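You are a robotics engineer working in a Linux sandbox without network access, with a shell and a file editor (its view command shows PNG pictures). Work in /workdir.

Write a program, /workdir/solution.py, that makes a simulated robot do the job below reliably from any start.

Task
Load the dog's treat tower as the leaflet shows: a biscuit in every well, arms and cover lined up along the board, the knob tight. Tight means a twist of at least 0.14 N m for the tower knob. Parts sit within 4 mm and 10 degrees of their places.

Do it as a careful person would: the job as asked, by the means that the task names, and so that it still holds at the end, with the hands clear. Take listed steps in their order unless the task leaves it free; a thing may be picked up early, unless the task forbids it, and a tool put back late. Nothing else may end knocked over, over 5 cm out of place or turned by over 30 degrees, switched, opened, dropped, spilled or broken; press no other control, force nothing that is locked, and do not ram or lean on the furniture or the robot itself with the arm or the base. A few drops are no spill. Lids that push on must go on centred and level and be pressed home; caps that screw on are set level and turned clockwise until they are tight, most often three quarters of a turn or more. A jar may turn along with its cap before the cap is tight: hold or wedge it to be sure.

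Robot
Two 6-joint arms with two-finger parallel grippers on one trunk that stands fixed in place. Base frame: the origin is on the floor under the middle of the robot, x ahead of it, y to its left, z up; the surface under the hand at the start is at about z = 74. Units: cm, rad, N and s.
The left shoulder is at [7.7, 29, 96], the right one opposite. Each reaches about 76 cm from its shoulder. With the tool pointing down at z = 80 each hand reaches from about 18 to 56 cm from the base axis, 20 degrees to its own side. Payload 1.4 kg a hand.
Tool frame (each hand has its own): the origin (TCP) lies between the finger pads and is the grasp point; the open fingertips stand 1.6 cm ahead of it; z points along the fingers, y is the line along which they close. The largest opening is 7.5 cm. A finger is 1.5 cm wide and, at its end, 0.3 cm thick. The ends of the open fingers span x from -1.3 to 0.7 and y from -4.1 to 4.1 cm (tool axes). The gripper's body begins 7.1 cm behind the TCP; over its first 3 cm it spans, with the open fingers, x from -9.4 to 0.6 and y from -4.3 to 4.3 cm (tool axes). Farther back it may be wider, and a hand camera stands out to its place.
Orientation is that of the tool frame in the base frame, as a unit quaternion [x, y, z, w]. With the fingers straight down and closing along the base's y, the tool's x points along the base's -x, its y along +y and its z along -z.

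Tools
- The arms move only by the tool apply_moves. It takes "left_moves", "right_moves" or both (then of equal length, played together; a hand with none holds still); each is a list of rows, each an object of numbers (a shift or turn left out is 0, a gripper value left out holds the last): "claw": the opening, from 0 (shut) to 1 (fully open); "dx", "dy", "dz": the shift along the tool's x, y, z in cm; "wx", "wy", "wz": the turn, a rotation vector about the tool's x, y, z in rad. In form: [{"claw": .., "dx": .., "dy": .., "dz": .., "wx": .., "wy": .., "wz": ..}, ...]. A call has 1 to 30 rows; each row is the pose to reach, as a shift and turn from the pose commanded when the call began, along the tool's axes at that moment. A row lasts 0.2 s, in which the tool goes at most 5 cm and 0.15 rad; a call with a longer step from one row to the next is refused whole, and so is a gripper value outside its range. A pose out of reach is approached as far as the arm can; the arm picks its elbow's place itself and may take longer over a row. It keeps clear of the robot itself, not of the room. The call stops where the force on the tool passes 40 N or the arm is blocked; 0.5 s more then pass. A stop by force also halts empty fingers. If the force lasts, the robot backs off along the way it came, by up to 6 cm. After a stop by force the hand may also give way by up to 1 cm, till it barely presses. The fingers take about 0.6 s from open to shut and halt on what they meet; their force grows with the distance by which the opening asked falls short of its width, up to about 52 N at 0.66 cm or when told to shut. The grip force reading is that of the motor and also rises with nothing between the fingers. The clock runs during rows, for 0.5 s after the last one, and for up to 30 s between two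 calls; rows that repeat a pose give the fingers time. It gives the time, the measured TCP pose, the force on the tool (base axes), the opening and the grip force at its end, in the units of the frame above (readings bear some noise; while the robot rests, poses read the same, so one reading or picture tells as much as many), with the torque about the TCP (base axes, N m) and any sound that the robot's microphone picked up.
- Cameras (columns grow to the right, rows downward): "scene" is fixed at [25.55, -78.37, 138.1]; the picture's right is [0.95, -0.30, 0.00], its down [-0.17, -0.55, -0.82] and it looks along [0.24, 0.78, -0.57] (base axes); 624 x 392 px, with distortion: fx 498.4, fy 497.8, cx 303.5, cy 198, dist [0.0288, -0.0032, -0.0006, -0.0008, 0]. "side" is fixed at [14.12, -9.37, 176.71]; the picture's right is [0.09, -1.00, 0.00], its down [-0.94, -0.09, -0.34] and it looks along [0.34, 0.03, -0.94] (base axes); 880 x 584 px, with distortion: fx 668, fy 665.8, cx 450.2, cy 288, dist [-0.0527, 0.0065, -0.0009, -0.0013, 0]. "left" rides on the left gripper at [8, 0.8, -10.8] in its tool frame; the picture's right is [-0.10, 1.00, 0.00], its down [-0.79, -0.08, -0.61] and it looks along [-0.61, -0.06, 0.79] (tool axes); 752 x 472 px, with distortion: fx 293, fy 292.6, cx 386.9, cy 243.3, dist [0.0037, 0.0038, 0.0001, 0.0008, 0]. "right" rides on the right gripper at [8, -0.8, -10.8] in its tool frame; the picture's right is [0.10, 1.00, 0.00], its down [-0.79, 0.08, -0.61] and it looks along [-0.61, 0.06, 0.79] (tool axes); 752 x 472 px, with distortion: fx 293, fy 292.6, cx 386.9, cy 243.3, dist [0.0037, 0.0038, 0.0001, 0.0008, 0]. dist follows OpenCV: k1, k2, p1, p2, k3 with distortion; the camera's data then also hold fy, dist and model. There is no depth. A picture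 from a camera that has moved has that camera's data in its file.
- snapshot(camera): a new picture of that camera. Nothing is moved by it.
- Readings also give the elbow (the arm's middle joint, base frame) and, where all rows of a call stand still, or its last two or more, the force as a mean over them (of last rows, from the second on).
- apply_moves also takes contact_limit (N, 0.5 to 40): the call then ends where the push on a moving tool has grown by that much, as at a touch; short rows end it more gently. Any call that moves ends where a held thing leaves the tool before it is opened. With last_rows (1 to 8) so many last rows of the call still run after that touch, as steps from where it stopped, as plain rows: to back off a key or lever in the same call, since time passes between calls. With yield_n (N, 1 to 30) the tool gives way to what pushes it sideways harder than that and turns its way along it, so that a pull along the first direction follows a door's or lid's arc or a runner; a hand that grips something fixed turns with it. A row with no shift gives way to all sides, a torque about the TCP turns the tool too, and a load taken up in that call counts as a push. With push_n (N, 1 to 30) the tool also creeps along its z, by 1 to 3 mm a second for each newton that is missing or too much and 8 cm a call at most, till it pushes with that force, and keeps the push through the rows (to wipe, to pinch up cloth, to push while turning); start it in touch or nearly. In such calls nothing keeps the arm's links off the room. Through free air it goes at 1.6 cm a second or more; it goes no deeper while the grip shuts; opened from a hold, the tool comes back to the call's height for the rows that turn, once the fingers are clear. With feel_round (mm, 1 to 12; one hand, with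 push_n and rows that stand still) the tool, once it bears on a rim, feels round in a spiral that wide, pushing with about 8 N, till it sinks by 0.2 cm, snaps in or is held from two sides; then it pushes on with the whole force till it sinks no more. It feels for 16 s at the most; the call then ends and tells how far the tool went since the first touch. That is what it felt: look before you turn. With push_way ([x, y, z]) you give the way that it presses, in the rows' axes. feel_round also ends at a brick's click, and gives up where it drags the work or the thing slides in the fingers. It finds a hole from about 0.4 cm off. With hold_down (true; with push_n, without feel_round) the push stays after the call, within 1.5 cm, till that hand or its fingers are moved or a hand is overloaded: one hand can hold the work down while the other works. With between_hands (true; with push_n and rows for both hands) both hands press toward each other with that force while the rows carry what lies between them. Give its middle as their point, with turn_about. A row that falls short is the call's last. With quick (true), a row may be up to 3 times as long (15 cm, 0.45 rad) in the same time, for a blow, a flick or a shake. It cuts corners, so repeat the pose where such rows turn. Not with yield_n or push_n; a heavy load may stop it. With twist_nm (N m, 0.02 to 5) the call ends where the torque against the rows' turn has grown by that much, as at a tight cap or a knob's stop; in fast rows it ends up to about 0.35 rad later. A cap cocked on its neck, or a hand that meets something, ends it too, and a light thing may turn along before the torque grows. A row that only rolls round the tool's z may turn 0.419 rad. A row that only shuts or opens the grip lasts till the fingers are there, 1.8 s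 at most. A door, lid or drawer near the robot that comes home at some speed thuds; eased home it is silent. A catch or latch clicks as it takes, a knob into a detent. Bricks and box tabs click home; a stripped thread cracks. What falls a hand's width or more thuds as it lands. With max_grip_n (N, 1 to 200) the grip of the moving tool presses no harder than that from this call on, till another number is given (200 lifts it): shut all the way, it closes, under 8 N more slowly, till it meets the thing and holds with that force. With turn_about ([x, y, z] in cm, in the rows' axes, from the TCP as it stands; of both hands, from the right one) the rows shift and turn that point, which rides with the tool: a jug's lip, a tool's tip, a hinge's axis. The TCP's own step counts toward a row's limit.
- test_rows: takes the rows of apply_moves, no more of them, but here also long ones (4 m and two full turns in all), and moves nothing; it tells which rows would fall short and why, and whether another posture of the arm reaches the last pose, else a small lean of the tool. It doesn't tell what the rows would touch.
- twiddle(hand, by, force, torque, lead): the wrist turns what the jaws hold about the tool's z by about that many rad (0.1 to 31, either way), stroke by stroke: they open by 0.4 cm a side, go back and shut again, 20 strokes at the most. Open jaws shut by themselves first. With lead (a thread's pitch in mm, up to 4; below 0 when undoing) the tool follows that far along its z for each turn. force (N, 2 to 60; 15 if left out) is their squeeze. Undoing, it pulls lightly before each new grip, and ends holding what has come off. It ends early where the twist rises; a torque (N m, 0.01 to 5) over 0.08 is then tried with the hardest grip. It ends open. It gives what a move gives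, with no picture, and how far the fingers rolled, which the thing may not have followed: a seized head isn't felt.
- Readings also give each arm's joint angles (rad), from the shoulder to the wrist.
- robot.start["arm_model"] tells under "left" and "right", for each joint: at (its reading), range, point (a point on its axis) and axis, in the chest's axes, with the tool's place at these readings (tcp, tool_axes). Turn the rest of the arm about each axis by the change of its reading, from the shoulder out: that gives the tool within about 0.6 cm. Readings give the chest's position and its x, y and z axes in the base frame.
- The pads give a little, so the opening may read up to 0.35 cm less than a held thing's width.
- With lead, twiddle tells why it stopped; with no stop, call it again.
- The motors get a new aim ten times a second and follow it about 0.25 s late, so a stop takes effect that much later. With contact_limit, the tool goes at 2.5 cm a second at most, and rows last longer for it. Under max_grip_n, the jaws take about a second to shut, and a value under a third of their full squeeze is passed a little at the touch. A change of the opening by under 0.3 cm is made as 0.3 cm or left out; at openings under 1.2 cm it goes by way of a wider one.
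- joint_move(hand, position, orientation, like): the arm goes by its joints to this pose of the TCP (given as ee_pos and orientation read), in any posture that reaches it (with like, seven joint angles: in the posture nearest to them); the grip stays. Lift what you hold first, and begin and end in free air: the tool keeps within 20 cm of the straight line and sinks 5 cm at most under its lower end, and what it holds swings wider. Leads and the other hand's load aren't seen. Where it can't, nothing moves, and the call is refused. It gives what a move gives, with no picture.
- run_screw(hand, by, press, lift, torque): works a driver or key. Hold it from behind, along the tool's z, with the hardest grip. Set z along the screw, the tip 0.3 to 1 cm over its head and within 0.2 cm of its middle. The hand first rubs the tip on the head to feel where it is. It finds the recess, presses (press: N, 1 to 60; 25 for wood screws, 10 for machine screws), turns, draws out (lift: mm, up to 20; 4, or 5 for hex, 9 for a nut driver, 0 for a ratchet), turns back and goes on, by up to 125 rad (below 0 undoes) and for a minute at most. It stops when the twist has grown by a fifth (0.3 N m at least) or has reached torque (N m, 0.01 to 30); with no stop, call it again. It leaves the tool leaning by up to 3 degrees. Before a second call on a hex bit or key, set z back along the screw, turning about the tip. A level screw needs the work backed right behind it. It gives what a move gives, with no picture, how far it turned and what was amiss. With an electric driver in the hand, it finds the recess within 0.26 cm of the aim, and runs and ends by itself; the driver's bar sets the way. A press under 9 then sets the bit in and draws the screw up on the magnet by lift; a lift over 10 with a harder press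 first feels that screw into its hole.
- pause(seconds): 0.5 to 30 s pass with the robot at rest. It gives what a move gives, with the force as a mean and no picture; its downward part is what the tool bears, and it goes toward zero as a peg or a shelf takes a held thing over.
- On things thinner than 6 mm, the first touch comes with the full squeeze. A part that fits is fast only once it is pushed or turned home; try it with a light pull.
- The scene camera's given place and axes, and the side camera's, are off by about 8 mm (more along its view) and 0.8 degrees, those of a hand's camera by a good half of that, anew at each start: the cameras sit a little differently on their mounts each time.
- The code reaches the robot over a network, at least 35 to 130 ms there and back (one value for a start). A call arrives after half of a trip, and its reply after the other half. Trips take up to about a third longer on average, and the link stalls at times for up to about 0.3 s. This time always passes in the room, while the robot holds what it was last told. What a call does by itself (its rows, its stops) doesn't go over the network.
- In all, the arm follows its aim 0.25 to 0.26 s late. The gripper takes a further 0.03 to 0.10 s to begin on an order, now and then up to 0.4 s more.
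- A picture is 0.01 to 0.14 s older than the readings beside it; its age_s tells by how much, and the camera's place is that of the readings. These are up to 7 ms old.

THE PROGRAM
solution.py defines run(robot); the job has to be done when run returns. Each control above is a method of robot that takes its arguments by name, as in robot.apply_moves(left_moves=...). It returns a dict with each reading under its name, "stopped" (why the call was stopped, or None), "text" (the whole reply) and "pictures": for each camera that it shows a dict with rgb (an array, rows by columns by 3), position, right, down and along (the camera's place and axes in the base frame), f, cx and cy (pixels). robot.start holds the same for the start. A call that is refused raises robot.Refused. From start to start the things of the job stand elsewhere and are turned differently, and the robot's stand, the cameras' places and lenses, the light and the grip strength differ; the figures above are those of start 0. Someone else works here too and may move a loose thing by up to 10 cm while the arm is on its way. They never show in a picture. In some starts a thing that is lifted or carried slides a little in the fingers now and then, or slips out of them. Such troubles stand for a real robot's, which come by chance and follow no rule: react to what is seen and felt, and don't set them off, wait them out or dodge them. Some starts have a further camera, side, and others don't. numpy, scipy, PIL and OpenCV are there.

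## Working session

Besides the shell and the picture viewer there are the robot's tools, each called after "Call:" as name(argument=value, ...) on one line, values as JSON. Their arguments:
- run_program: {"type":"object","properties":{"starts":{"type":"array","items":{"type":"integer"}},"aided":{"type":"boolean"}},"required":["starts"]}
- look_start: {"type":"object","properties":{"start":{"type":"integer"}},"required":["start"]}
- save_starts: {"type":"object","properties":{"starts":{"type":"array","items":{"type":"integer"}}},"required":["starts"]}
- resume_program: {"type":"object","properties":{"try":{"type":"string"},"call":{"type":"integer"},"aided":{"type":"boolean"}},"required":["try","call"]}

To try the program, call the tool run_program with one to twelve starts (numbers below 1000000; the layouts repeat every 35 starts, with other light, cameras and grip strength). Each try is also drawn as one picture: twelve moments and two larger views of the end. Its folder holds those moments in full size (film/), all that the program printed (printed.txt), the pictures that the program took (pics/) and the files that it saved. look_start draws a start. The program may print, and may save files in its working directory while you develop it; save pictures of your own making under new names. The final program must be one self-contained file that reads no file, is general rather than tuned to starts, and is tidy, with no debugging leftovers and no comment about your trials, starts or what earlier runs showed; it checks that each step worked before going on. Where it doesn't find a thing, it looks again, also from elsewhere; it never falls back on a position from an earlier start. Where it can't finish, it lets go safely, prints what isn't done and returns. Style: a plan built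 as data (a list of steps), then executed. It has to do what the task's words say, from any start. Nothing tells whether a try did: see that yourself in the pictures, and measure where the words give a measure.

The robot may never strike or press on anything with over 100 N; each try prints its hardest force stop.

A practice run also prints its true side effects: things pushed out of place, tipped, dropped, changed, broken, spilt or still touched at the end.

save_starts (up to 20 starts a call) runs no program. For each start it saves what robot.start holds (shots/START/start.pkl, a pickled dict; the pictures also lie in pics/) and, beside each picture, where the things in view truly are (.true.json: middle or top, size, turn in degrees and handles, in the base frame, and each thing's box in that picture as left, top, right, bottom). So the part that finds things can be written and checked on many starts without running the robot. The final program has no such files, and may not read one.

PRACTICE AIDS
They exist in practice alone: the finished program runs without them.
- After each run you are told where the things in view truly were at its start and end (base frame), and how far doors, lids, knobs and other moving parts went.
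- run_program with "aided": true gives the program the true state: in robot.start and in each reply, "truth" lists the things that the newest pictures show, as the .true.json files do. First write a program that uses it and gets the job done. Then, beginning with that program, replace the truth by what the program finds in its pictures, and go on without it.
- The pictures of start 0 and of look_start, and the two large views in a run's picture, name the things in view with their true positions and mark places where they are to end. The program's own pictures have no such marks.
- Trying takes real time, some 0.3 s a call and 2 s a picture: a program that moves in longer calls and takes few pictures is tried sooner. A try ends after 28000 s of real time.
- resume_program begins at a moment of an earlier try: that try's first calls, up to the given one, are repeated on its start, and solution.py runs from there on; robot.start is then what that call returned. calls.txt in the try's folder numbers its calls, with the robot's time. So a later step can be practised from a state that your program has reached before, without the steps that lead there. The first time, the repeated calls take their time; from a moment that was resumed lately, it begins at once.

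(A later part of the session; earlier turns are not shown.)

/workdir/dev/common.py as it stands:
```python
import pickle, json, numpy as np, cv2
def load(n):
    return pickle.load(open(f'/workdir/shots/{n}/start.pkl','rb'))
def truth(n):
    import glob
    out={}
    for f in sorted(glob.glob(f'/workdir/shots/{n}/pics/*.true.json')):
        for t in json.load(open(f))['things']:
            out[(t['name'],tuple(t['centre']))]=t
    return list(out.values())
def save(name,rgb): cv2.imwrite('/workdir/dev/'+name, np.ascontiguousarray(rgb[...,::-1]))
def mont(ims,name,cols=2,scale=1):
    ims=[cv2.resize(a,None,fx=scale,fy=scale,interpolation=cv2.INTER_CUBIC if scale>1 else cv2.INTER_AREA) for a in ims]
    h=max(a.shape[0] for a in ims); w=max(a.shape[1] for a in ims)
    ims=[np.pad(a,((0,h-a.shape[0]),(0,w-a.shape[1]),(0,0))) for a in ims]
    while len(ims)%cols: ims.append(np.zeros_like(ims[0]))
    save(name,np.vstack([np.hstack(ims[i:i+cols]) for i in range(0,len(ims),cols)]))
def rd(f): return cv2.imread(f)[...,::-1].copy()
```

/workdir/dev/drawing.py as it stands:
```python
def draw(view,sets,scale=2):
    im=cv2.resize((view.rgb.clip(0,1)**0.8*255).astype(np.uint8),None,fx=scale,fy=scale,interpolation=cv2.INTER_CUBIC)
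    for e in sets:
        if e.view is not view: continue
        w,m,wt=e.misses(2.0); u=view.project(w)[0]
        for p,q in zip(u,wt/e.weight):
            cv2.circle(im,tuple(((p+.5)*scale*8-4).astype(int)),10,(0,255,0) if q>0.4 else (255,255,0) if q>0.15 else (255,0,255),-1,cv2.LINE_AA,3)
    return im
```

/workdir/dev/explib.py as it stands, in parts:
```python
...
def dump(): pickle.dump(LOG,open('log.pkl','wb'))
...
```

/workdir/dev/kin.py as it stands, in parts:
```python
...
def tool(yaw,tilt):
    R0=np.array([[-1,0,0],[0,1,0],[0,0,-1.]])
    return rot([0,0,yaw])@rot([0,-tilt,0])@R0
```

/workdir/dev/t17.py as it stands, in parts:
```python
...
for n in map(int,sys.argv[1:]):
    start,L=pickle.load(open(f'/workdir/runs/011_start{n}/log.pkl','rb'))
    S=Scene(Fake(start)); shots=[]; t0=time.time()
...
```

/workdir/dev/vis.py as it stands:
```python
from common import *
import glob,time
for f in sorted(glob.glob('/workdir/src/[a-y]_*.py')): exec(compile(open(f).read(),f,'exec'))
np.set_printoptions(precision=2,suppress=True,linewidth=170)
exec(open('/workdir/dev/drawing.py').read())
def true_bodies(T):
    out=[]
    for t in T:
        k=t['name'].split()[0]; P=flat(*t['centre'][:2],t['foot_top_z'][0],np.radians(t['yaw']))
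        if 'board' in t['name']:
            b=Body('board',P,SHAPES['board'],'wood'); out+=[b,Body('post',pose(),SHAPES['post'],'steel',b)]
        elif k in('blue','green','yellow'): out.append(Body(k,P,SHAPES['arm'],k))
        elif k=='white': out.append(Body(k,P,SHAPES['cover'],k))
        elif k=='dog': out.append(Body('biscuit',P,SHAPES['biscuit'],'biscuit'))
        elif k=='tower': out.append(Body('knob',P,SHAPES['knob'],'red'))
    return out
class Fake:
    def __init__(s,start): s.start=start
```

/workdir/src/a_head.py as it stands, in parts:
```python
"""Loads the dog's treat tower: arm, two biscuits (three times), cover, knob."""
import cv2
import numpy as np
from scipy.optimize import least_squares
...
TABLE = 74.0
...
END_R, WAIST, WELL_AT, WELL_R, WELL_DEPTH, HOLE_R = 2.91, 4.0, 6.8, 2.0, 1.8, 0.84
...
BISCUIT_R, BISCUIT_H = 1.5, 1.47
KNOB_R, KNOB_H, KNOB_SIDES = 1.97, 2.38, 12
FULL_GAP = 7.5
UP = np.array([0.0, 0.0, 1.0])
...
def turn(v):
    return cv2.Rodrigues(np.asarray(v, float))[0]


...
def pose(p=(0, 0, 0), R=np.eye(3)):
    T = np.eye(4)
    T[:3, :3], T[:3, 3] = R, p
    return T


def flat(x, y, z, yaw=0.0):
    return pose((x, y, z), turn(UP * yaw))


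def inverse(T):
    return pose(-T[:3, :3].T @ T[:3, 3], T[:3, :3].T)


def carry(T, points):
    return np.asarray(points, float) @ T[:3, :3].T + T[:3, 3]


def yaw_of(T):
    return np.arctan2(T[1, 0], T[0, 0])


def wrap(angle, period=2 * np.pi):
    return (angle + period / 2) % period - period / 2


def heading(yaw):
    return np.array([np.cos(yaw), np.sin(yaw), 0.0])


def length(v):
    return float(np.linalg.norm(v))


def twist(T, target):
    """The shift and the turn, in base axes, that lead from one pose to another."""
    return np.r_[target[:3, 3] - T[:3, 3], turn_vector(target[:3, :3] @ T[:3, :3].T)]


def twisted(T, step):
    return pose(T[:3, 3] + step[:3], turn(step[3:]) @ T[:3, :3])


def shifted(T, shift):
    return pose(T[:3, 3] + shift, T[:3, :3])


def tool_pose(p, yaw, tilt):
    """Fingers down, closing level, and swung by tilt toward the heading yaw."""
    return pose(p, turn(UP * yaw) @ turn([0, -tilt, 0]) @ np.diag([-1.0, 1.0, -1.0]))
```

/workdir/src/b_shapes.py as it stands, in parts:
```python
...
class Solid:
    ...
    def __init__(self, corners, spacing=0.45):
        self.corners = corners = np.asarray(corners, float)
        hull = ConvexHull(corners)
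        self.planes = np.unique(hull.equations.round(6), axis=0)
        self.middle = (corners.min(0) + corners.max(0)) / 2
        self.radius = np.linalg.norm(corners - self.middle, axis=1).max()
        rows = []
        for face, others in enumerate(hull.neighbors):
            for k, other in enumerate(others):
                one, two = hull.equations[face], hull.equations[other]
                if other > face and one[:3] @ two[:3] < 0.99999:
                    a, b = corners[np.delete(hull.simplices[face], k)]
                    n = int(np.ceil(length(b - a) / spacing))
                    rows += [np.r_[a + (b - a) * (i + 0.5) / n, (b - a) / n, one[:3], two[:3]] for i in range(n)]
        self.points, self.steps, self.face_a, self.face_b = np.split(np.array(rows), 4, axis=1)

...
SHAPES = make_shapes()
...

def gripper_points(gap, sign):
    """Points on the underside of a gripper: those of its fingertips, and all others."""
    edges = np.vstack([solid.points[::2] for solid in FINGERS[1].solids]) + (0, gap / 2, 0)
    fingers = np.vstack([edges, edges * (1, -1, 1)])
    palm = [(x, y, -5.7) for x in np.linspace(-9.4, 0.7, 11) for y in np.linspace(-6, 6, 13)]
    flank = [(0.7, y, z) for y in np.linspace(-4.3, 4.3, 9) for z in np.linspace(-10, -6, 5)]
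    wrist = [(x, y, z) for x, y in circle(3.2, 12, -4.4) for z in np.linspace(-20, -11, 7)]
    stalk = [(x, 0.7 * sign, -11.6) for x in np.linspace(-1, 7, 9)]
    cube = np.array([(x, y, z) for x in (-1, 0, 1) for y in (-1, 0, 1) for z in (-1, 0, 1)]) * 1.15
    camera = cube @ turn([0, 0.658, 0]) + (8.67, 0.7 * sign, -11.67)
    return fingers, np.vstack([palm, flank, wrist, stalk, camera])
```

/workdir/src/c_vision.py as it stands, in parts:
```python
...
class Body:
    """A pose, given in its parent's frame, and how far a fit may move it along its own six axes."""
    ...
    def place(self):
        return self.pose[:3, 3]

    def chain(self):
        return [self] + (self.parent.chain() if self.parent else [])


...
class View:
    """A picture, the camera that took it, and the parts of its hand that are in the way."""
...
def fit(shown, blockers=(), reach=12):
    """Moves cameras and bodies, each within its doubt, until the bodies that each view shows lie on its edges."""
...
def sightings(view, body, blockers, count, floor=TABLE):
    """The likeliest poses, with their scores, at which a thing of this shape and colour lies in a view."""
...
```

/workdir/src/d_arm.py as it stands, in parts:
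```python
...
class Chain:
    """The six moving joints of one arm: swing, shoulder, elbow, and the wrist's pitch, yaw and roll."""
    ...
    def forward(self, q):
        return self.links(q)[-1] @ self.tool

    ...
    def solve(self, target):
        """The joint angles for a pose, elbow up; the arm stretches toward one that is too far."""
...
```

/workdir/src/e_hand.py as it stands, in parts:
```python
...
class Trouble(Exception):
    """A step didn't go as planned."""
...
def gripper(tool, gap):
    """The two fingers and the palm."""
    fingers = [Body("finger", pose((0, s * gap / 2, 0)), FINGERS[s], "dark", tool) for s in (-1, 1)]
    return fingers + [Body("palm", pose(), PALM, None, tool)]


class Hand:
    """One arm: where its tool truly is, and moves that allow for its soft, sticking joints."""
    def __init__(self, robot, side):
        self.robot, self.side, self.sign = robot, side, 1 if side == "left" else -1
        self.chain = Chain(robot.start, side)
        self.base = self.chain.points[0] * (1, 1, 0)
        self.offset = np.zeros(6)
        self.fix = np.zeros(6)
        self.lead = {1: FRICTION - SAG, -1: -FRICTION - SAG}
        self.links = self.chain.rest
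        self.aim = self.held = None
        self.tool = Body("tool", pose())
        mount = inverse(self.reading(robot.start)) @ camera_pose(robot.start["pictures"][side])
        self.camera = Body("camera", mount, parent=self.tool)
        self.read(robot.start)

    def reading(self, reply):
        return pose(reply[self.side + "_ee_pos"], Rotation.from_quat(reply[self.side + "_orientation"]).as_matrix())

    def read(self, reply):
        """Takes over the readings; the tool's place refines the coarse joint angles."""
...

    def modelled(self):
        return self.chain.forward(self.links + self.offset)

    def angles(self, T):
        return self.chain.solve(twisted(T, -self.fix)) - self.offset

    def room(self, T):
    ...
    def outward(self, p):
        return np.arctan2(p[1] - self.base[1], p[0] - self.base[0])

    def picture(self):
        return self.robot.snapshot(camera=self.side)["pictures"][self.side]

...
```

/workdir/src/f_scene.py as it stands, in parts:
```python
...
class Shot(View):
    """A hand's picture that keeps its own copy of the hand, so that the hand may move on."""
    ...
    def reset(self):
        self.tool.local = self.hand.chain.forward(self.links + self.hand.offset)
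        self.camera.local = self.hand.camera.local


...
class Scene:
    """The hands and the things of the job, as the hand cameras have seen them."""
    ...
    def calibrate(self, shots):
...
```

View /workdir/dev/a.png

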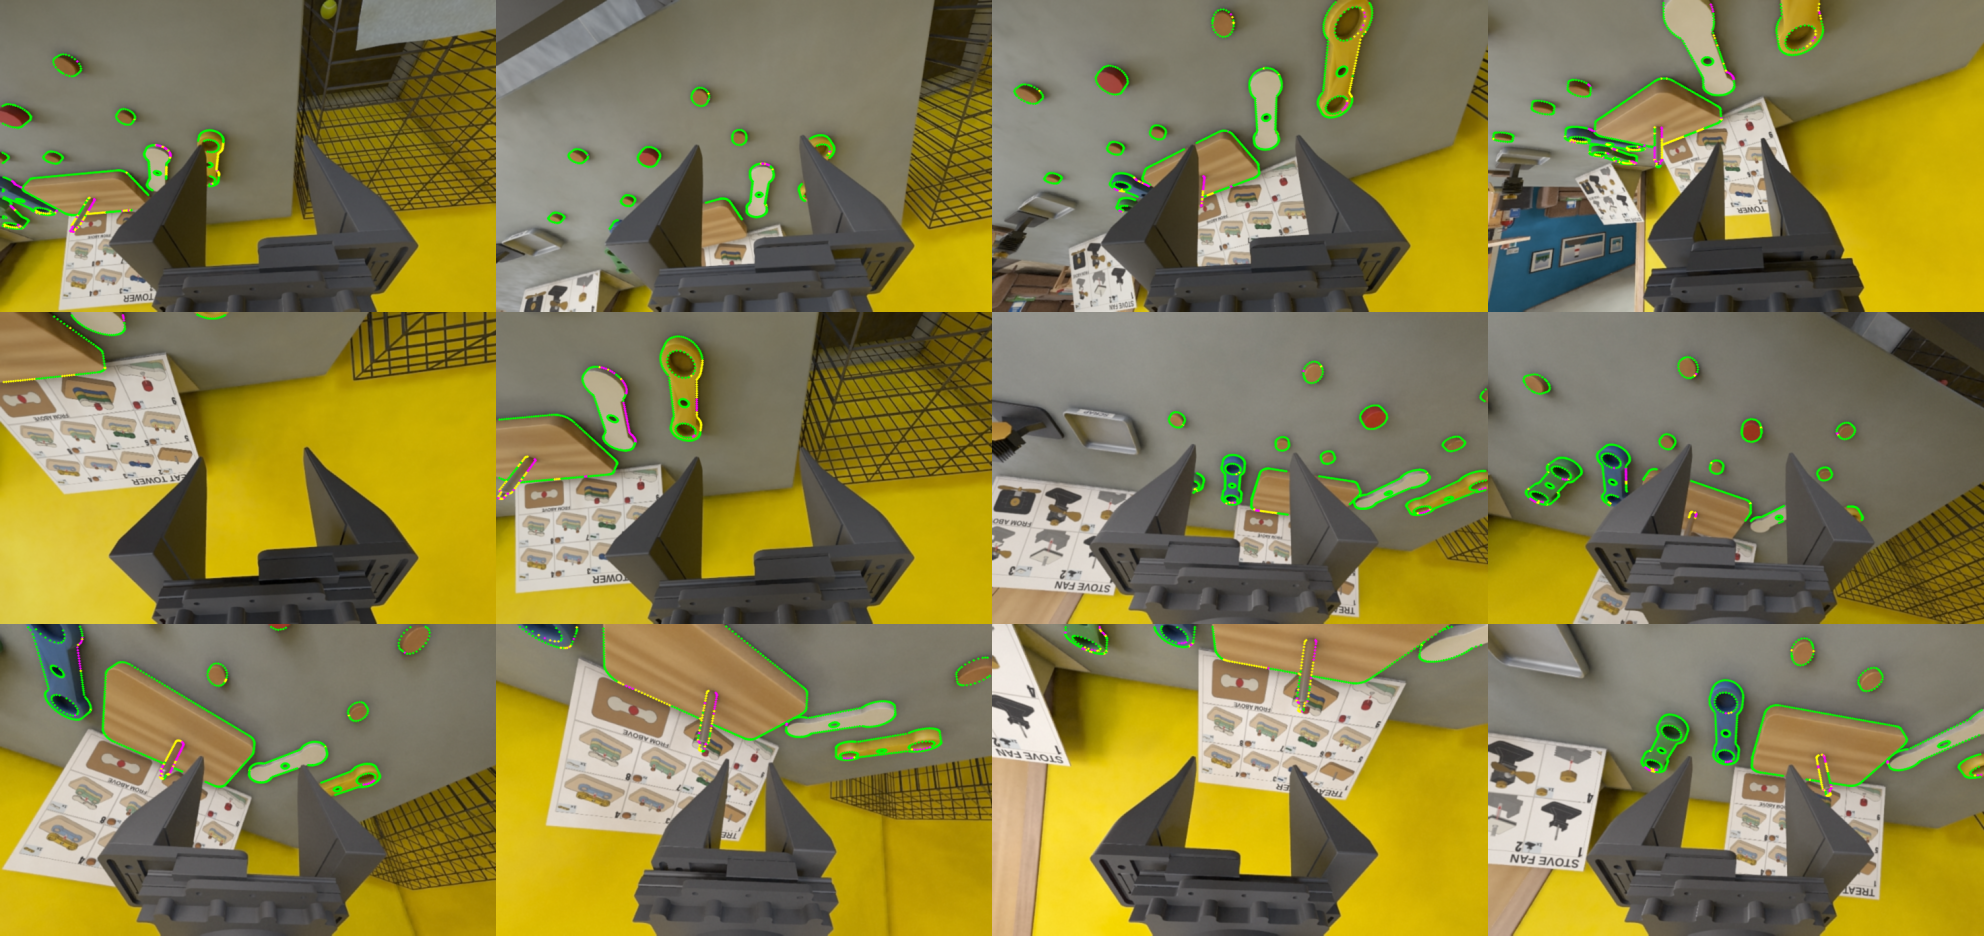

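```bash
cd /workdir/dev; cat > t18.py <<'EOF'
from vis import *
import sys
for n in map(int,sys.argv[1:]):
    start,L=pickle.load(open(f'/workdir/runs/011_start{n}/log.pkl','rb'))
    S=Scene(Fake(start)); shots=[]; q0={h:h.motors for h in S.hands}
    for side,links,gap,p,tr in L:
        h=S.hands[side=='right']; h.links,h.gap=links,gap; h.tool.local=h.modelled(); shots.append(Shot(h,p))
    seen=S.calibrate(shots)
    B=true_bodies(truth(n)); P=B[0].pose
    if abs(wrap(yaw_of(P)-yaw_of(S.board.pose)))>1.5: P=P@flat(0,0,0,np.pi)
    G=P@inverse(S.board.pose)
    for s in shots: s.reset(); s.tool.local=G@s.tool.local; s.tool.doubt=HAND_DOUBT*3
    fit({s:B for s in shots},reach=16)
    for h in S.hands:
        own=[s for s in shots if s.hand is h]
        f=lambda x: np.r_[(np.array([twist(h.chain.forward(s.links+x),s.tool.pose) for s in own])/np.repeat([0.25,0.005],3)).ravel(),x/0.05]
        r=least_squares(f,np.zeros(6),loss='soft_l1',x_scale=0.02)
        e=lambda q: twist(h.chain.forward(q),h.chain.forward(q+r.x))[:3]
        print(n,np.degrees(r.x),'res',np.array([twist(h.chain.forward(s.links+r.x),s.tool.pose) for s in own]).std(0)*[1,1,1,57,57,57],'start',e(q0[h]),'park',e(own[0].links),'far',e(own[3].links))
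EOF
(python3 t18.py 3 19 23 27 > o1.txt &  python3 t18.py 31 7 14 > o2.txt; wait); cat o1.txt o2.txt
```

```text
3 [ 1.07 -3.66  4.33 -4.54  1.49 -2.85] res [0.14 0.33 0.43 0.37 0.21 0.18] start [-0.09  0.09 -0.04] park [ 0.02  0.16 -0.3 ] far [-0.23 -0.2   1.07]
3 [ 0.37  1.95 -1.88  2.61  1.21 -1.02] res [0.18 0.28 0.21 0.45 0.19 0.14] start [-0.2  -0.31 -0.1 ] park [-0.27 -0.2   0.01] far [-0.12 -0.15 -0.91]
19 [ 0.18  1.37 -1.43  2.24  0.92  1.84] res [0.21 0.2  0.16 0.36 0.26 0.18] start [-0.18  0.16  0.02] park [-0.33 -0.03  0.06] far [-0.25  0.04 -0.66]
19 [ 0.41 -1.25  1.61 -1.47  1.22  0.72] res [0.07 0.13 0.2  0.19 0.14 0.13] start [-0.01 -0.11 -0.12] park [-0.12 -0.09 -0.16] far [-0.17  0.01  0.24]
23 [ 0.37 -1.13  1.37 -1.3   1.01 -0.51] res [0.07 0.2  0.2  0.36 0.17 0.1 ] start [ 0.01  0.14 -0.03] park [-0.08  0.14 -0.11] far [-0.09  0.04  0.28]
23 [ 1.11 -0.74  1.01 -0.95  2.37 -1.48] res [0.1  0.1  0.14 0.29 0.16 0.17] start [ 0.02 -0.33 -0.21] park [-0.06 -0.28 -0.09] far [-0.08  0.11  0.09]
27 [-0.42  1.49 -1.3   1.98 -1.52 -4.19] res [0.16 0.21 0.26 0.24 0.32 0.26] start [-0.3   0.29 -0.1 ] park [-0.16  0.03 -0.08] far [-0.06  0.24 -0.72]
27 [-0.02 -2.02  2.62 -2.56 -0.03  1.29] res [0.09 0.19 0.23 0.26 0.2  0.23] start [-0.09  0.07 -0.19] park [-0.07  0.11 -0.28] far [-0.24  0.03  0.48]
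31 [-0.19  0.37 -0.29  0.59 -0.27 -0.72] res [0.07 0.11 0.09 0.22 0.18 0.13] start [-0.11  0.1  -0.03] park [-0.11  0.04 -0.03] far [-0.05  0.15 -0.22]
31 [-0.05  2.56 -2.51  3.39  0.6  -0.97] res [0.25 0.33 0.25 0.18 0.16 0.12] start [-0.17 -0.44 -0.26] park [-0.32 -0.21  0.02] far [-0.11 -0.32 -1.15]
7 [-0.04 -0.08  0.42  0.04  0.12 -0.33] res [0.05 0.11 0.08 0.41 0.27 0.1 ] start [-0.13  0.17 -0.12] park [-0.19  0.03 -0.15] far [-0.17  0.13 -0.21]
7 [-1.04 -0.31  0.52  0.15 -1.98  1.85] res [0.06 0.06 0.09 0.24 0.35 0.14] start [-0.2   0.44 -0.13] park [-0.26  0.3  -0.08] far [-0.29 -0.23 -0.04]
14 [ 0.17 -2.38  2.87 -2.9   0.18  0.98] res [0.11 0.2  0.24 0.38 0.2  0.21] start [-0.08 -0.13 -0.28] park [-0.04 -0.11 -0.24] far [-0.24 -0.1   0.66]
14 [-0.77  0.35 -0.09  0.58 -1.94 -1.68] res [0.14 0.09 0.19 0.52 0.29 0.36] start [-0.2   0.06 -0.03] park [-0.14  0.11 -0.11] far [-0.12 -0.23 -0.28]
```

```bash
cd /workdir/dev; cat > t19.py <<'EOF'
from vis import *
import sys
OUT=[]
for n in map(int,sys.argv[2:]):
    start,L=pickle.load(open(f'/workdir/runs/011_start{n}/log.pkl','rb'))
    S=Scene(Fake(start)); shots=[]; q0={h:h.motors for h in S.hands}
    for side,links,gap,p,tr in L:
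        h=S.hands[side=='right']; h.links,h.gap=links,gap; h.tool.local=h.modelled(); shots.append(Shot(h,p))
    seen=S.calibrate(shots)
    B=true_bodies(truth(n)); P=B[0].pose
    if abs(wrap(yaw_of(P)-yaw_of(S.board.pose)))>1.5: P=P@flat(0,0,0,np.pi)
    G=P@inverse(S.board.pose)
    for s in shots: s.reset(); s.tool.local=G@s.tool.local; s.tool.doubt=HAND_DOUBT*5
    fit({s:B for s in shots},reach=16); fit({s:B for s in shots},reach=12)
    for h in S.hands: OUT.append((n,h.side,q0[h],[(s.links,s.tool.pose) for s in shots if s.hand is h]))
pickle.dump(OUT,open(sys.argv[1],'wb'))
EOF
(python3 t19.py p1.pkl 3 19 23 27 &  python3 t19.py p2.pkl 31 7 14; wait)
cat > t20.py <<'EOF'
from vis import *
D=pickle.load(open('p1.pkl','rb'))+pickle.load(open('p2.pkl','rb'))
W=np.repeat([0.25,0.005],3)
for name,k in (('joints',6),('tool',6),('both',12),('joints+scale',12),('base+tool',12)):
  R=[]
  for n,side,q0,rows in D:
    ch=Chain(load(n),side); rows=[r for i,r in enumerate(rows) if i!=4]
    def M(q,x):
        if name=='joints': return ch.forward(q+x)
        if name=='tool': return ch.forward(q)@pose(x[:3]*20,turn(x[3:]))
        if name=='both': return ch.forward(q+x[:6])@pose(x[6:9]*10,turn(x[9:]*.2))
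        if name=='base+tool': return twisted(ch.forward(q),x[:6]*[10,10,10,1,1,1])@pose(x[6:9]*10,turn(x[9:]))
        return ch.forward(q+x[:6]+x[6:]*(q-q0)*.5)
    f=lambda x: np.r_[(np.array([twist(M(q,x),T) for q,T in rows])/W).ravel(),x/0.05]
    r=least_squares(f,np.zeros(k),x_scale=0.02)
    R.append(r.fun[:30].reshape(5,6)*W*[1,1,1,57,57,57])
    if name in('tool','both'): print(n,side[0],r.x*57)
  R=np.array(R); print(name,np.sqrt((R**2).mean((0,1))))
  if name=='both': print(R[::2].mean(0)); print(R[1::2].mean(0))
EOF
python3 t20.py
```

```text
joints [0.17 0.22 0.2  0.35 0.25 0.12]
3 l [-0.33 -0.56 -0.77 -1.49 -3.82  3.89]
3 r [ 0.87 -0.24  0.66  0.94  2.66 -1.21]
19 l [ 0.75  0.28  0.28 -0.8   2.16 -1.75]
19 r [ 0.19  0.06 -0.38  1.19 -1.09  0.32]
23 l [ 0.11  0.05 -0.49 -0.95 -1.08  0.87]
23 r [-0.04 -0.1  -0.21  2.06 -0.55 -2.45]
27 l [0.67 0.61 0.55 1.52 2.05 3.63]
27 r [ 0.1   0.23 -0.48  0.11 -2.02  1.24]
31 l [0.36 0.33 0.07 0.23 0.55 0.46]
31 r [ 0.91 -0.64  0.82  0.43  3.42 -0.76]
7 l [ 0.59  0.25  0.13 -0.1   0.23  0.23]
7 r [ 0.74  0.11 -0.21 -1.67  0.09  2.86]
14 l [-0.09 -0.3  -0.62 -0.12 -2.48 -0.76]
14 r [ 0.47 -0.32  0.11 -1.66  0.78 -0.88]
tool [0.15 0.24 0.19 0.48 0.31 0.13]
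3 l [ 0.59 -1.34  1.33 -3.45  1.22 -3.04  4.55 -2.67 -1.18 -0.95 -2.48  0.84]
3 r [-0.07  1.46 -1.11  2.82  1.1  -1.32 -3.05  1.76 -0.19  0.31 -2.48 -0.42]
19 l [ 0.09  0.89 -0.59  2.32  1.27  1.67 -2.98 -0.28 -0.28  1.56 -2.19 -0.31]
19 r [-0.08 -0.15  0.36 -0.94  0.94  0.3   1.54  1.77 -1.27  0.95 -2.02 -0.09]
23 l [ 0.08  0.05 -0.12 -0.51  0.86 -0.72  1.55 -1.38 -1.12 -0.45 -2.72  0.27]
23 r [ 0.72 -0.13  0.23 -0.44  2.4  -1.67  0.33  1.69 -0.61 -0.53 -1.76 -0.48]
27 l [-0.48  1.13 -0.64  1.9  -1.22 -4.06 -2.1   0.01 -0.54  1.08 -0.81  0.81]
27 r [-0.07 -0.62  0.78 -1.68  0.16  1.21  2.38  0.49 -1.03 -0.68 -2.5   0.2 ]
31 l [-0.25  0.46 -0.14  0.58 -0.11 -0.71 -0.63 -0.33 -0.79  0.61 -1.5   0.17]
31 r [-0.26  1.68 -1.13  3.06  0.72 -1.1  -3.6   0.92 -0.41 -0.47 -0.8  -0.3 ]
7 l [-0.    0.17  0.28  0.42  0.32 -0.26 -0.69 -0.03 -0.62  0.81 -3.03  0.05]
7 r [-0.8  -0.16  0.3   0.5  -1.59  1.98 -0.34 -0.37 -0.07 -1.45 -2.19  0.43]
14 l [ 0.05 -1.04  1.25 -2.01  0.25  0.86  1.83 -0.5  -1.    0.97 -3.49 -0.13]
14 r [-0.43  0.82 -0.35  1.16 -1.48 -1.36 -1.34 -0.94 -1.26 -0.95 -3.4  -0.19]
both [0.1  0.18 0.12 0.32 0.21 0.11]
[[-0.   -0.02  0.04 -0.32 -0.29 -0.05]
 [ 0.03 -0.01 -0.01  0.05 -0.25  0.04]
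 [-0.01  0.02 -0.03  0.44 -0.03  0.04]
 [-0.04  0.02 -0.    0.25  0.12  0.07]
 [ 0.02 -0.02  0.01 -0.39  0.02 -0.1 ]]
[[-0.02  0.12  0.01  0.33 -0.31 -0.  ]
 [ 0.06 -0.03  0.02 -0.08 -0.25 -0.04]
 [ 0.07 -0.03  0.05 -0.43  0.05 -0.04]
 [ 0.04 -0.06 -0.11 -0.21  0.15  0.05]
 [-0.02  0.09  0.05  0.25 -0.04  0.04]]
joints+scale [0.13 0.16 0.16 0.35 0.17 0.13]
base+tool [0.1  0.19 0.11 0.21 0.26 0.13]
```

```bash
cd /workdir/dev; cat > t20.py <<'EOF'
from vis import *
D=pickle.load(open('p1.pkl','rb'))+pickle.load(open('p2.pkl','rb'))
W=np.repeat([0.25,0.005],3); Z=np.zeros(3)
def keep(ch,q,o):
    T=ch.forward(q+o); T[:3,3]=ch.forward(q)[:3,3]; return T
MS={'wrist+toolshift':(6,lambda ch,q,x: ch.forward(q+np.r_[Z,x[:3]])@pose(x[3:]*30)),
 'wrist+baseshift':(6,lambda ch,q,x: shifted(ch.forward(q+np.r_[Z,x[:3]]),x[3:]*30)),
 'wrist, place kept':(3,lambda ch,q,x: keep(ch,q,np.r_[Z,x])),
 'tool turn':(3,lambda ch,q,x: ch.forward(q)@pose(R=turn(x))),
 'wrist kept+small':(12,lambda ch,q,x: shifted(keep(ch,q+x[3:9]*.2,np.r_[Z,x[:3]]),Z)@pose(x[9:]*5)),
 'tool turn+small':(12,lambda ch,q,x: ch.forward(q+x[3:9]*.2)@pose(x[9:]*5,turn(x[:3]))),
 'tool turn+medium':(12,lambda ch,q,x: ch.forward(q+x[3:9]*.5)@pose(x[9:]*5,turn(x[:3]))),
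}
for name,(k,M) in MS.items():
  R=[];X=[]
  for n,side,q0,rows in D:
    ch=Chain(load(n),side); rows=[r for i,r in enumerate(rows) if i!=4]
    f=lambda x: np.r_[(np.array([twist(M(ch,q,x),T) for q,T in rows])/W).ravel(),x/0.05]
    r=least_squares(f,np.zeros(k),x_scale=0.02)
    R.append(r.fun[:30].reshape(5,6)*W*[1,1,1,57,57,57]); X.append(r.x*57)
  R=np.array(R); print(name,np.sqrt((R**2).mean((0,1))),np.sqrt((np.array(X)**2).mean(0)))
EOF
python3 t20.py
```

```text
wrist+toolshift [0.13 0.19 0.19 0.35 0.24 0.11] [2.05 1.12 1.93 1.36 0.85 0.62]
wrist+baseshift [0.1  0.12 0.09 0.35 0.24 0.11] [2.05 1.11 1.93 1.61 0.7  0.26]
wrist, place kept [0.16 0.29 0.3  0.35 0.24 0.11] [2.06 1.12 1.93]
tool turn [0.16 0.29 0.3  0.48 0.31 0.13] [1.15 2.   1.92]
wrist kept+small [0.12 0.22 0.15 0.35 0.24 0.11] [1.51 1.03 1.83 0.84 1.53 0.65 1.31 0.75 0.41 0.6  0.63 0.94]
tool turn+small [0.14 0.21 0.14 0.36 0.23 0.11] [0.78 1.17 1.84 0.91 2.24 0.78 2.91 2.3  0.44 1.92 1.43 1.4 ]
tool turn+medium [0.12 0.2  0.12 0.33 0.2  0.11] [0.5  0.99 1.57 0.64 1.61 1.01 2.57 1.79 0.83 2.41 1.37 1.04]
```

```bash
cd /workdir; python3 - <<'EOF'
import re
p='src/e_hand.py'; s=open(p).read()
s=s.replace('''        self.offset = np.zeros(6)
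        self.fix = np.zeros(6)
''','''        self.offset, self.shift, self.fix = np.zeros(6), np.zeros(3), np.zeros(6)
''')
s=s.replace('''        self.read(robot.start)

''','''        self.read(robot.start)
        self.home = self.motors

''')
s=s.replace('''    def modelled(self):
        return self.chain.forward(self.links + self.offset)

    def angles(self, T):
        return self.chain.solve(twisted(T, -self.fix)) - self.offset
''','''    def adjust(self, offset):
        """Sets the joints' offsets. Those of the wrist leave the tool's place at the start as it was read."""
        turned = self.chain.forward(self.home + offset * (0, 0, 0, 1, 1, 1))
        self.offset, self.shift = offset, twist(turned, self.chain.forward(self.home))[:3]
        self.forget()

    def forget(self):
        """Drops the correction from the last picture, which holds only nearby."""
        self.fix = np.zeros(6)
        self.tool.local = self.modelled()

    def modelled(self, links=None):
        return shifted(self.chain.forward((self.links if links is None else links) + self.offset), self.shift)

    def angles(self, T):
        return self.chain.solve(shifted(twisted(T, -self.fix), -self.shift)) - self.offset
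''')
open(p,'w').write(s)
p='src/b_shapes.py'; s=open(p).read()
s=s.replace("0.0)\n\n\n\ndef gripper_points","0.0)\n\n\n@lru_cache\ndef gripper_points")
s=s.replace('''        self.middle = (corners''','''        self.uppers = self.planes[self.planes[:, 2] > -0.01]
        self.middle = (corners''')
open(p,'w').write(s)
p='src/a_head.py'; s=open(p).read()
s=s.replace("import cv2\n","from functools import lru_cache\n\nimport cv2\n")
open(p,'w').write(s)
EOF
cat > src/f_scene.py <<'EOF'
# ---------------------------------------------------------------- the scene
# Places for the left hand (the right one mirrors them): x, y, z, heading and tilt in degrees, opening.
PARK = (32, 36, 100, 0, 10, FULL_GAP)
LOOKOUTS = [(38, 14, 101, -20, 5, 0.0), (46, 10, 99, -25, 18, FULL_GAP), (52, 17, 94, -30, 36, 3.0),
            (49, 34, 99, 0, 18, 0.0), PARK]
LYING = np.array([1, 1, 0, 0, 0, 0.08])
HAND_DOUBT = np.array([0.3, 0.3, 0.3, 0.007, 0.007, 0.007])
OFFSET_DOUBT = np.repeat([0.006, 0.05], 3)


def station(hand, place):
    x, y, z, yaw, tilt, _ = place
    return tool_pose((x, y * hand.sign, z), np.radians(yaw) * hand.sign, np.radians(tilt))


class Thing(Body):
    """A part of the job. Its parent is the tool that holds it or the part it sits on; on the table it has none."""

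    def __init__(self, name, kind, colour):
        super().__init__(name, pose(), SHAPES[kind], colour)
        self.kind, self.known = kind, False

    def lay(self, T, parent=None):
        self.parent, self.known = parent, True
        self.local = T if parent is None else inverse(parent.pose) @ T

    def leeway(self):
        """How far a picture may correct its pose."""
        if self.parent is None:
            return LYING * (0.5, 0.5, 1, 1, 1, 0.4 * self.shape.long + 2 * (self.kind == "knob"))
        if self.parent.name == "tool":
            return np.array([0.5, 0.2, 0.4, 0.02, 0.08, 0.02])
        if self.kind == "biscuit":
            return np.array([0.3, 0.3, 0.2, 0, 0, 0])
        return np.array([0, 0, 0.1 * (self.kind == "knob"), 0, 0, 0.08])


class Shot(View):
    """A hand's picture that keeps its own copy of the hand, so that the hand may move on."""

    def __init__(self, hand, picture):
        self.hand, self.picture, self.links, self.gap = hand, picture, hand.links, hand.gap
        self.tool = Body("tool", hand.tool.pose, doubt=HAND_DOUBT)
        super().__init__(picture, Body("camera", hand.camera.local, parent=self.tool), gripper(self.tool, hand.gap))

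    def reset(self):
        self.tool.local, self.camera.local = self.hand.modelled(self.links), self.hand.camera.local


def fit_mount(hand, shots):
    """Finds from the fingers' outlines where the camera sits on the hand."""
    camera = Body("camera", pose())
    tool = Body("tool", inverse(hand.camera.local), parent=camera, doubt=[0.5, 0.5, 0.5, 0.006, 0.006, 0.006])
    views = [View(shot.picture, camera, gripper(tool, shot.gap)) for shot in shots]
    fit({view: view.blockers[:2] for view in views}, reach=18)
    hand.camera.local = inverse(tool.local)


def fit_offsets(hands, board, seen):
    """Finds the joints' offsets from tool poses seen relative to the board; returns the board's pose."""
    def misses(x):
        for hand, offset in zip(hands, x[3:].reshape(2, 6)):
            hand.adjust(offset)
        rows = [twist(shot.hand.modelled(shot.links), flat(x[0], x[1], TABLE, x[2]) @ T) for shot, T in seen.items()]
        return np.r_[(np.array(rows) / np.repeat([0.2, 0.006], 3)).ravel(), x[3:] / np.tile(OFFSET_DOUBT, 2)]

    start = np.r_[board.place[:2], yaw_of(board.pose), hands[0].offset, hands[1].offset]
    x = least_squares(misses, start, loss="soft_l1", x_scale=np.r_[1, 1, np.full(13, 0.02)]).x
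    misses(x)
    return flat(x[0], x[1], TABLE, x[2])


class Scene:
    """The hands and the things of the job, as the hand cameras have seen them."""

    def __init__(self, robot):
        self.hands = [Hand(robot, "left"), Hand(robot, "right")]
        self.board = Thing("board", "board", "wood")
        self.post = Body("post", pose(), SHAPES["post"], "steel", self.board)
        self.parts = {name: Thing(name, kind, colour) for name, kind, colour in (
            ("blue arm", "arm", "blue"), ("yellow arm", "arm", "yellow"), ("green arm", "arm", "green"),
            ("cover", "cover", "white"), ("knob", "knob", "red"))}
        self.biscuits = [Thing("biscuit", "biscuit", "biscuit") for _ in range(6)]
        self.things = [self.board, *self.parts.values(), *self.biscuits]

    def bodies(self, *without):
        known = [thing for thing in self.things if thing.known and thing not in without]
        return known + [self.post] * (self.board in known)

    def board_in(self, shot):
        """The tool's pose relative to the board, if the shot shows the board well."""
        board = Thing("board", "board", "wood")
        shot.reset()
        for T, _ in sightings(shot, board, [], 1):
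            board.lay(T)
            board.doubt, shot.tool.doubt = LYING * 2, HAND_DOUBT * 6
            shown = {shot: [board, Body("post", pose(), SHAPES["post"], "steel", board)]}
            fit(shown, reach=18)
            fit(shown, reach=18)
            shot.tool.doubt = HAND_DOUBT
            if board.support > 0.5 and board.seen > 40:
                if not self.board.known:
                    self.board.lay(board.pose)
                flip = np.pi * (abs(wrap(yaw_of(board.pose) - yaw_of(self.board.pose))) > np.pi / 2)
                return inverse(board.pose @ flat(0, 0, 0, flip)) @ shot.tool.pose
        return None

    def calibrate(self, shots):
        """Finds the cameras' mounts, the joints' offsets and all things; says whether the shots agree."""
        for thing in self.things:
            thing.known = False
        for hand in self.hands:
            fit_mount(hand, [shot for shot in shots if shot.hand is hand])
        for _ in range(2):
            seen = {shot: T for shot in shots if (T := self.board_in(shot)) is not None}
            if len({shot.hand for shot in seen}) < 2:
                return False
            self.board.lay(fit_offsets(self.hands, self.board, seen))
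        for shot in shots:
            shot.reset()
        self.refine(shots)
        self.locate(self.things[1:], shots)
        for shot in shots:
            shot.tool.doubt = HAND_DOUBT * 3
        self.refine(shots)
        back = inverse(self.board.pose)
        change = fit_offsets(self.hands, self.board, {shot: back @ shot.tool.pose for shot in shots}) @ back
        for thing in self.things:
            thing.local = change @ thing.local
        return self.board.support > 0.62

    def locate(self, things, views):
        """Searches the views for things that lie on the table."""
        for thing in things:
            thing.known = False
        doubts = {node: node.doubt for view in views for node in view.camera.chain()}
        for node in doubts:
            node.doubt = np.zeros(6)
        for colour in dict.fromkeys(thing.colour for thing in things):
            wanted = [thing for thing in things if thing.colour == colour]
            others = self.bodies()
            found = [s for view in views for s in sightings(view, wanted[0], others, len(wanted) + 2)]
            tried = []
            for T, _ in sorted(found, key=lambda s: -s[1]):
                if not wanted or len(tried) > 12 or any(length(twist(T, other) * (1, 1, 1, 8, 8, 8)) < 1.2 for other in tried):
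                    continue
                tried.append(T)
                thing = wanted[0]
                thing.parent, thing.local, thing.doubt = None, T, LYING
                fit({view: [thing] for view in views}, self.bodies(), reach=14)
                apart = clearance(thing.place + UP * 0.5, self.bodies()) > 1.0
                if thing.support > 0.45 and thing.seen > 4 and apart:
                    wanted.pop(0).known = True
        for node, doubt in doubts.items():
            node.doubt = doubt

    def refine(self, views, reach=14):
        """Fits the cameras and the known things; what the views don't bear out stays where it was."""
        bodies = self.bodies()
        before = {body: body.local for body in bodies}
        for thing in self.things:
            thing.doubt = thing.leeway()
        self.edges = fit({view: bodies for view in views}, reach=reach)
        for body, local in before.items():
            if body.support < 0.3 or body.seen < 4:
                body.local = local

    def look(self, hand, *wanted):
        """Corrects a hand and the things from a picture, and searches it for what has been moved."""
        view = View(hand.picture(), hand.camera, gripper(hand.tool, hand.gap))
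        start, hand.tool.doubt = hand.tool.local, HAND_DOUBT
        self.refine([view], 17)
        odd = [thing for thing in self.things if thing.parent is None and (
            thing in wanted and not (thing.known and thing.support > 0.55)
            or thing.known and thing.seen > 12 and thing.support < 0.25)]
        if odd:
            kept = {thing: (thing.local, thing.support * thing.known) for thing in odd}
            hand.tool.local = start
            self.locate(odd, [view])
            for thing, (local, support) in kept.items():
                if support > max(0.35, thing.support * thing.known):
                    thing.lay(local)
            self.refine([view], 17)
        hand.tool.doubt = np.zeros(6)
        hand.fix = twist(hand.modelled(), hand.tool.pose)
        for thing in wanted:
            if not thing.known or thing.support < 0.3:
                raise Trouble(f"the {thing.name} isn't where it was")
EOF
cat > src/g_plan.py <<'EOF'
# ---------------------------------------------------------------- planning
TILTS = np.radians(np.arange(15, 56, 5))
TURNS = np.radians(np.arange(0, 360, 10))
TIP = np.array([0.7, 0.0, 1.6])
HIGH = 92.5
WIDTHS = {"arm": WAIST, "cover": WAIST, "biscuit": 2 * BISCUIT_R, "knob": 2 * KNOB_R}


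def clearance(points, bodies):
    """How far points stay from the bodies, which are taken to reach down to the table."""
    least, points = 5.0, np.atleast_2d(points)
    for body in bodies:
        local = carry(inverse(body.pose), points)
        for solid in body.shape.solids:
            near = local[np.linalg.norm((local - solid.middle)[:, :2], axis=1) < solid.radius + 2.5]
            if len(near):
                least = min(least, (near @ solid.uppers[:, :3].T + solid.uppers[:, 3]).max(1).min())
    return least


def pinch(point, tilt, yaw=0.0):
    """The tool's pose with the lowest corner of its fingertips at a point."""
    T = tool_pose(point, yaw, tilt)
    return shifted(T, -T[:3, :3] @ TIP)


def shortfall(margin, least, ample):
    return np.inf if margin < least else 4 * max(0.0, 1 - margin / ample) ** 2


def strain(hand, T, lift=0.0):
    """The cost of reaching a pose, and the one above it."""
    room = hand.room(T)
    return shortfall(min(room, hand.room(shifted(T, UP * lift))) if lift and room > 0 else room, 0.0, 0.3)


def crowding(hand, T, gap, bodies, touched=()):
    """The cost of the gripper's nearness to things; its fingers may come close to those that are touched."""
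    fingers, rest = (carry(T, points) for points in gripper_points(gap, hand.sign))
    near = clearance(fingers, [body for body in bodies if body not in touched])
    far = min(clearance(rest, bodies), rest[:, 2].min() - TABLE)
    return shortfall(near, 0.15, 0.8) + shortfall(far, 0.4, 2.0)


def leaning(tilt):
    return ((np.degrees(tilt) - 25) / 20) ** 2


def easiest(options, further):
    """The cheapest of (cost, option) pairs; the further cost is worked out only where it may matter."""
    least, best = np.inf, None
    for cost, option in sorted(options, key=lambda pair: pair[0]):
        if cost < least and (total := cost + further(option)) < least:
            least, best = total, option
    return least, best


def grips(thing):
    """Ways to hold a thing, each a cost and the tool's pose in the thing's frame."""
    for tilt in TILTS:
        if thing.shape.long:
            for back in (1.2, min(2.6, 4.0 - 2.1 * np.tan(tilt))):
                yield leaning(tilt) + 0.1 * back, pinch((-back, 0, 0.3), tilt)
        else:
            yield leaning(tilt), pinch((-0.3, 0, 0.45 if thing.kind == "biscuit" else 0.7), tilt)


def openings(thing):
    return [round(WIDTHS[thing.kind] + more, 1) for more in (2.0, 1.2)]


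def best_pick(scene, hand, thing, grip, at):
    """The cost of taking a thing that lies at a pose, and the turn and the opening to take it with."""
    turns = (0, np.pi) if thing.shape.long else TURNS
    costs = [(strain(hand, at @ flat(0, 0, 0, a) @ grip, 4.0), a) for a in turns]
    options = [(cost + 0.5 * i, (a, gap)) for cost, a in costs for i, gap in enumerate(openings(thing))]
    return easiest(options, lambda o: crowding(hand, at @ flat(0, 0, 0, o[0]) @ grip, o[1], scene.bodies(thing)))


class Goal:
    """Where a thing is to be let go: a place in a body's frame, and the cost of each turn that it may have there."""

    def __init__(self, body, place, lift, turns):
        self.body, self.place, self.lift, self.turns = body, place, lift, turns

    def pose(self, yaw):
        return (self.body.pose if self.body else pose()) @ flat(*self.place, yaw)

    def best(self, scene, hand, thing, grip):
        """The cost of bringing a thing here with a grip, and the turn to give it."""
        options = [(cost + strain(hand, self.pose(yaw) @ grip, self.lift), yaw)
                   for yaw, cost in self.turns.items() if cost < np.inf]
        gap, touched = openings(thing)[1], [self.body] + [p for p in scene.things if p.parent is not None]
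        return easiest(options, lambda yaw: crowding(hand, self.pose(yaw) @ grip, gap, scene.bodies(thing), touched))


def best_carry(scene, thing, goal, at=None):
    """The cost of the best way to take a thing to a goal, and its hand, grip, turn and opening."""
    picks = []
    for hand in scene.hands:
        for cost, grip in grips(thing):
            more, how = best_pick(scene, hand, thing, grip, thing.pose if at is None else at)
            if how:
                picks.append((cost + more, (hand, grip, *how)))
    return easiest(picks, lambda way: goal.best(scene, way[0], thing, way[1])[0])


def swivel_path(scene, hand, part, start, end, tilt):
    """Tool poses that keep the fingers around the part's near end while it swivels between two turns."""
    path = []
    for yaw in np.linspace(start, end, int(abs(end - start) / 0.09) + 2):
        T = scene.board.pose @ flat(0, 0, part.local[2, 3], yaw)
        centre = carry(T, (-WELL_AT, 0, 0.9 if part.kind == "arm" else 0.5))
        toward = yaw_of(T) + np.clip(wrap(hand.outward(centre) - yaw_of(T)), -SKEW, SKEW)
        path.append(pinch(centre - 0.35 * heading(toward), tilt, toward))
    return path


SKEW, CAGE = np.radians(30), 2 * END_R + 0.3


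def best_swivel(scene, part, yaw):
    """The cost of the best way to line up a part that has this turn, and its hand, first and last turn, and tilt."""
    options = []
    for hand in scene.hands:
        for end in (0, np.pi):
            for start in (end + wrap(yaw - end), end + wrap(yaw + np.pi - end)):
                for tilt in TILTS[1:] if abs(start - end) < 2.2 else ():
                    ends = [swivel_path(scene, hand, part, a, a, tilt)[0] for a in (end, start)]
                    cost = leaning(tilt) + 0.5 * abs(start - end) + max(strain(hand, T, 3.0) for T in ends)
                    options.append((cost, (hand, start, end, tilt)))
    touched = [thing for thing in scene.things if thing.parent is not None]

    def further(way):
        path = swivel_path(scene, way[0], part, *way[1:])
        return max(crowding(way[0], T, FULL_GAP, scene.bodies(), touched + [scene.board]) for T in path[::-4])

    return easiest(options, further)
EOF
cd dev; cat > t17.py <<'EOF'
from vis import *
import sys
for n in map(int,sys.argv[1:]):
    start,L=pickle.load(open(f'/workdir/runs/011_start{n}/log.pkl','rb'))
    S=Scene(Fake(start)); shots=[]; t0=time.time()
    for i,(side,links,gap,p,tr) in enumerate(L):
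        if i%6==4: continue
        h=S.hands[side=='right']; h.links,h.gap=links,gap; h.tool.local=h.modelled(); shots.append(Shot(h,p))
    ok=S.calibrate(shots); t1=time.time()
    B=true_bodies(truth(n)); E=[]
    for t in S.things:
        b=min([b for b in B if b.colour==t.colour],key=lambda b:length(b.place-t.place))
        E.append((t.place-b.place)[:2])
    print(n,ok,'t %.1f'%(t1-t0),'known',sum(t.known for t in S.things),'err',np.mean(E,0),np.abs(E).max(0),'support',np.array([t.support for t in S.things]),*[np.degrees(h.offset) for h in S.hands])
EOF
(python3 t17.py 3 19 23 27 > o1.txt &  python3 t17.py 31 7 14 6 > o2.txt; wait); cat o1.txt o2.txt
```

```text
3 True t 27.1 known 12 err [0.04 0.42] [0.08 0.5 ] support [0.95 0.8  0.89 0.75 0.96 0.93 0.88 0.88 0.89 0.88 0.87 0.92] [ 0.55  0.14  0.14 -4.15  1.3  -3.31] [ 0.11  0.1  -0.03  2.77  1.14 -1.22]
19 True t 26.4 known 12 err [-0.05 -0.32] [0.2  0.42] support [0.9  0.81 0.92 0.82 0.88 0.94 0.85 0.88 0.86 0.82 0.88 0.83] [-0.08  0.07  0.13  2.06  0.74  1.57] [-0.09  0.06  0.12 -1.26  1.03  0.12]
23 True t 27.8 known 12 err [-0.12  0.08] [0.32 0.23] support [0.86 0.8  0.82 0.73 0.89 0.94 0.88 0.89 0.86 0.91 0.94 0.92] [ 0.28  0.11  0.03 -1.26  0.86 -0.89] [ 0.27  0.02 -0.02 -0.54  2.27 -1.92]
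27 True t 23.7 known 12 err [ 0.11 -0.42] [0.19 0.51] support [0.93 0.8  0.88 0.73 0.95 0.93 0.87 0.9  0.87 0.86 0.89 0.9 ] [-0.36  0.01  0.05  2.25 -1.48 -4.17] [-0.33  0.06  0.12 -2.12 -0.1   1.11]
31 True t 26.8 known 12 err [-0.    0.15] [0.25 0.24] support [0.92 0.88 0.87 0.86 0.97 0.92 0.88 0.9  0.92 0.87 0.89 0.89] [-0.33  0.01  0.11  0.52 -0.37 -1.05] [-0.73  0.13  0.23  3.07  0.54 -1.37]
7 True t 25.9 known 12 err [-0.13 -0.24] [0.24 0.29] support [0.82 0.86 0.88 0.78 0.95 0.91 0.87 0.91 0.93 0.9  0.9  0.96] [ 0.1  -0.03  0.24  0.24  0.08 -0.33] [-0.5   0.12  0.05  0.15 -1.79  2.45]
14 True t 27.3 known 12 err [ 0.1  -0.22] [0.19 0.3 ] support [0.9  0.79 0.92 0.73 0.96 0.89 0.91 0.87 0.88 0.87 0.82 0.87] [-0.28  0.01  0.18 -2.53 -0.05  0.7 ] [-0.45  0.04  0.05  0.89 -1.75 -1.53]
6 True t 24.1 known 12 err [0.34 0.29] [4.62 3.45] support [0.64 0.84 0.81 0.72 0.83 0.93 0.88 0.87 0.87 0.9  0.91 0.87] [-0.19  0.02  0.05 -0.15 -0.04  2.65] [ 0.13  0.04  0.16  0.28  1.99 -0.2 ]
```

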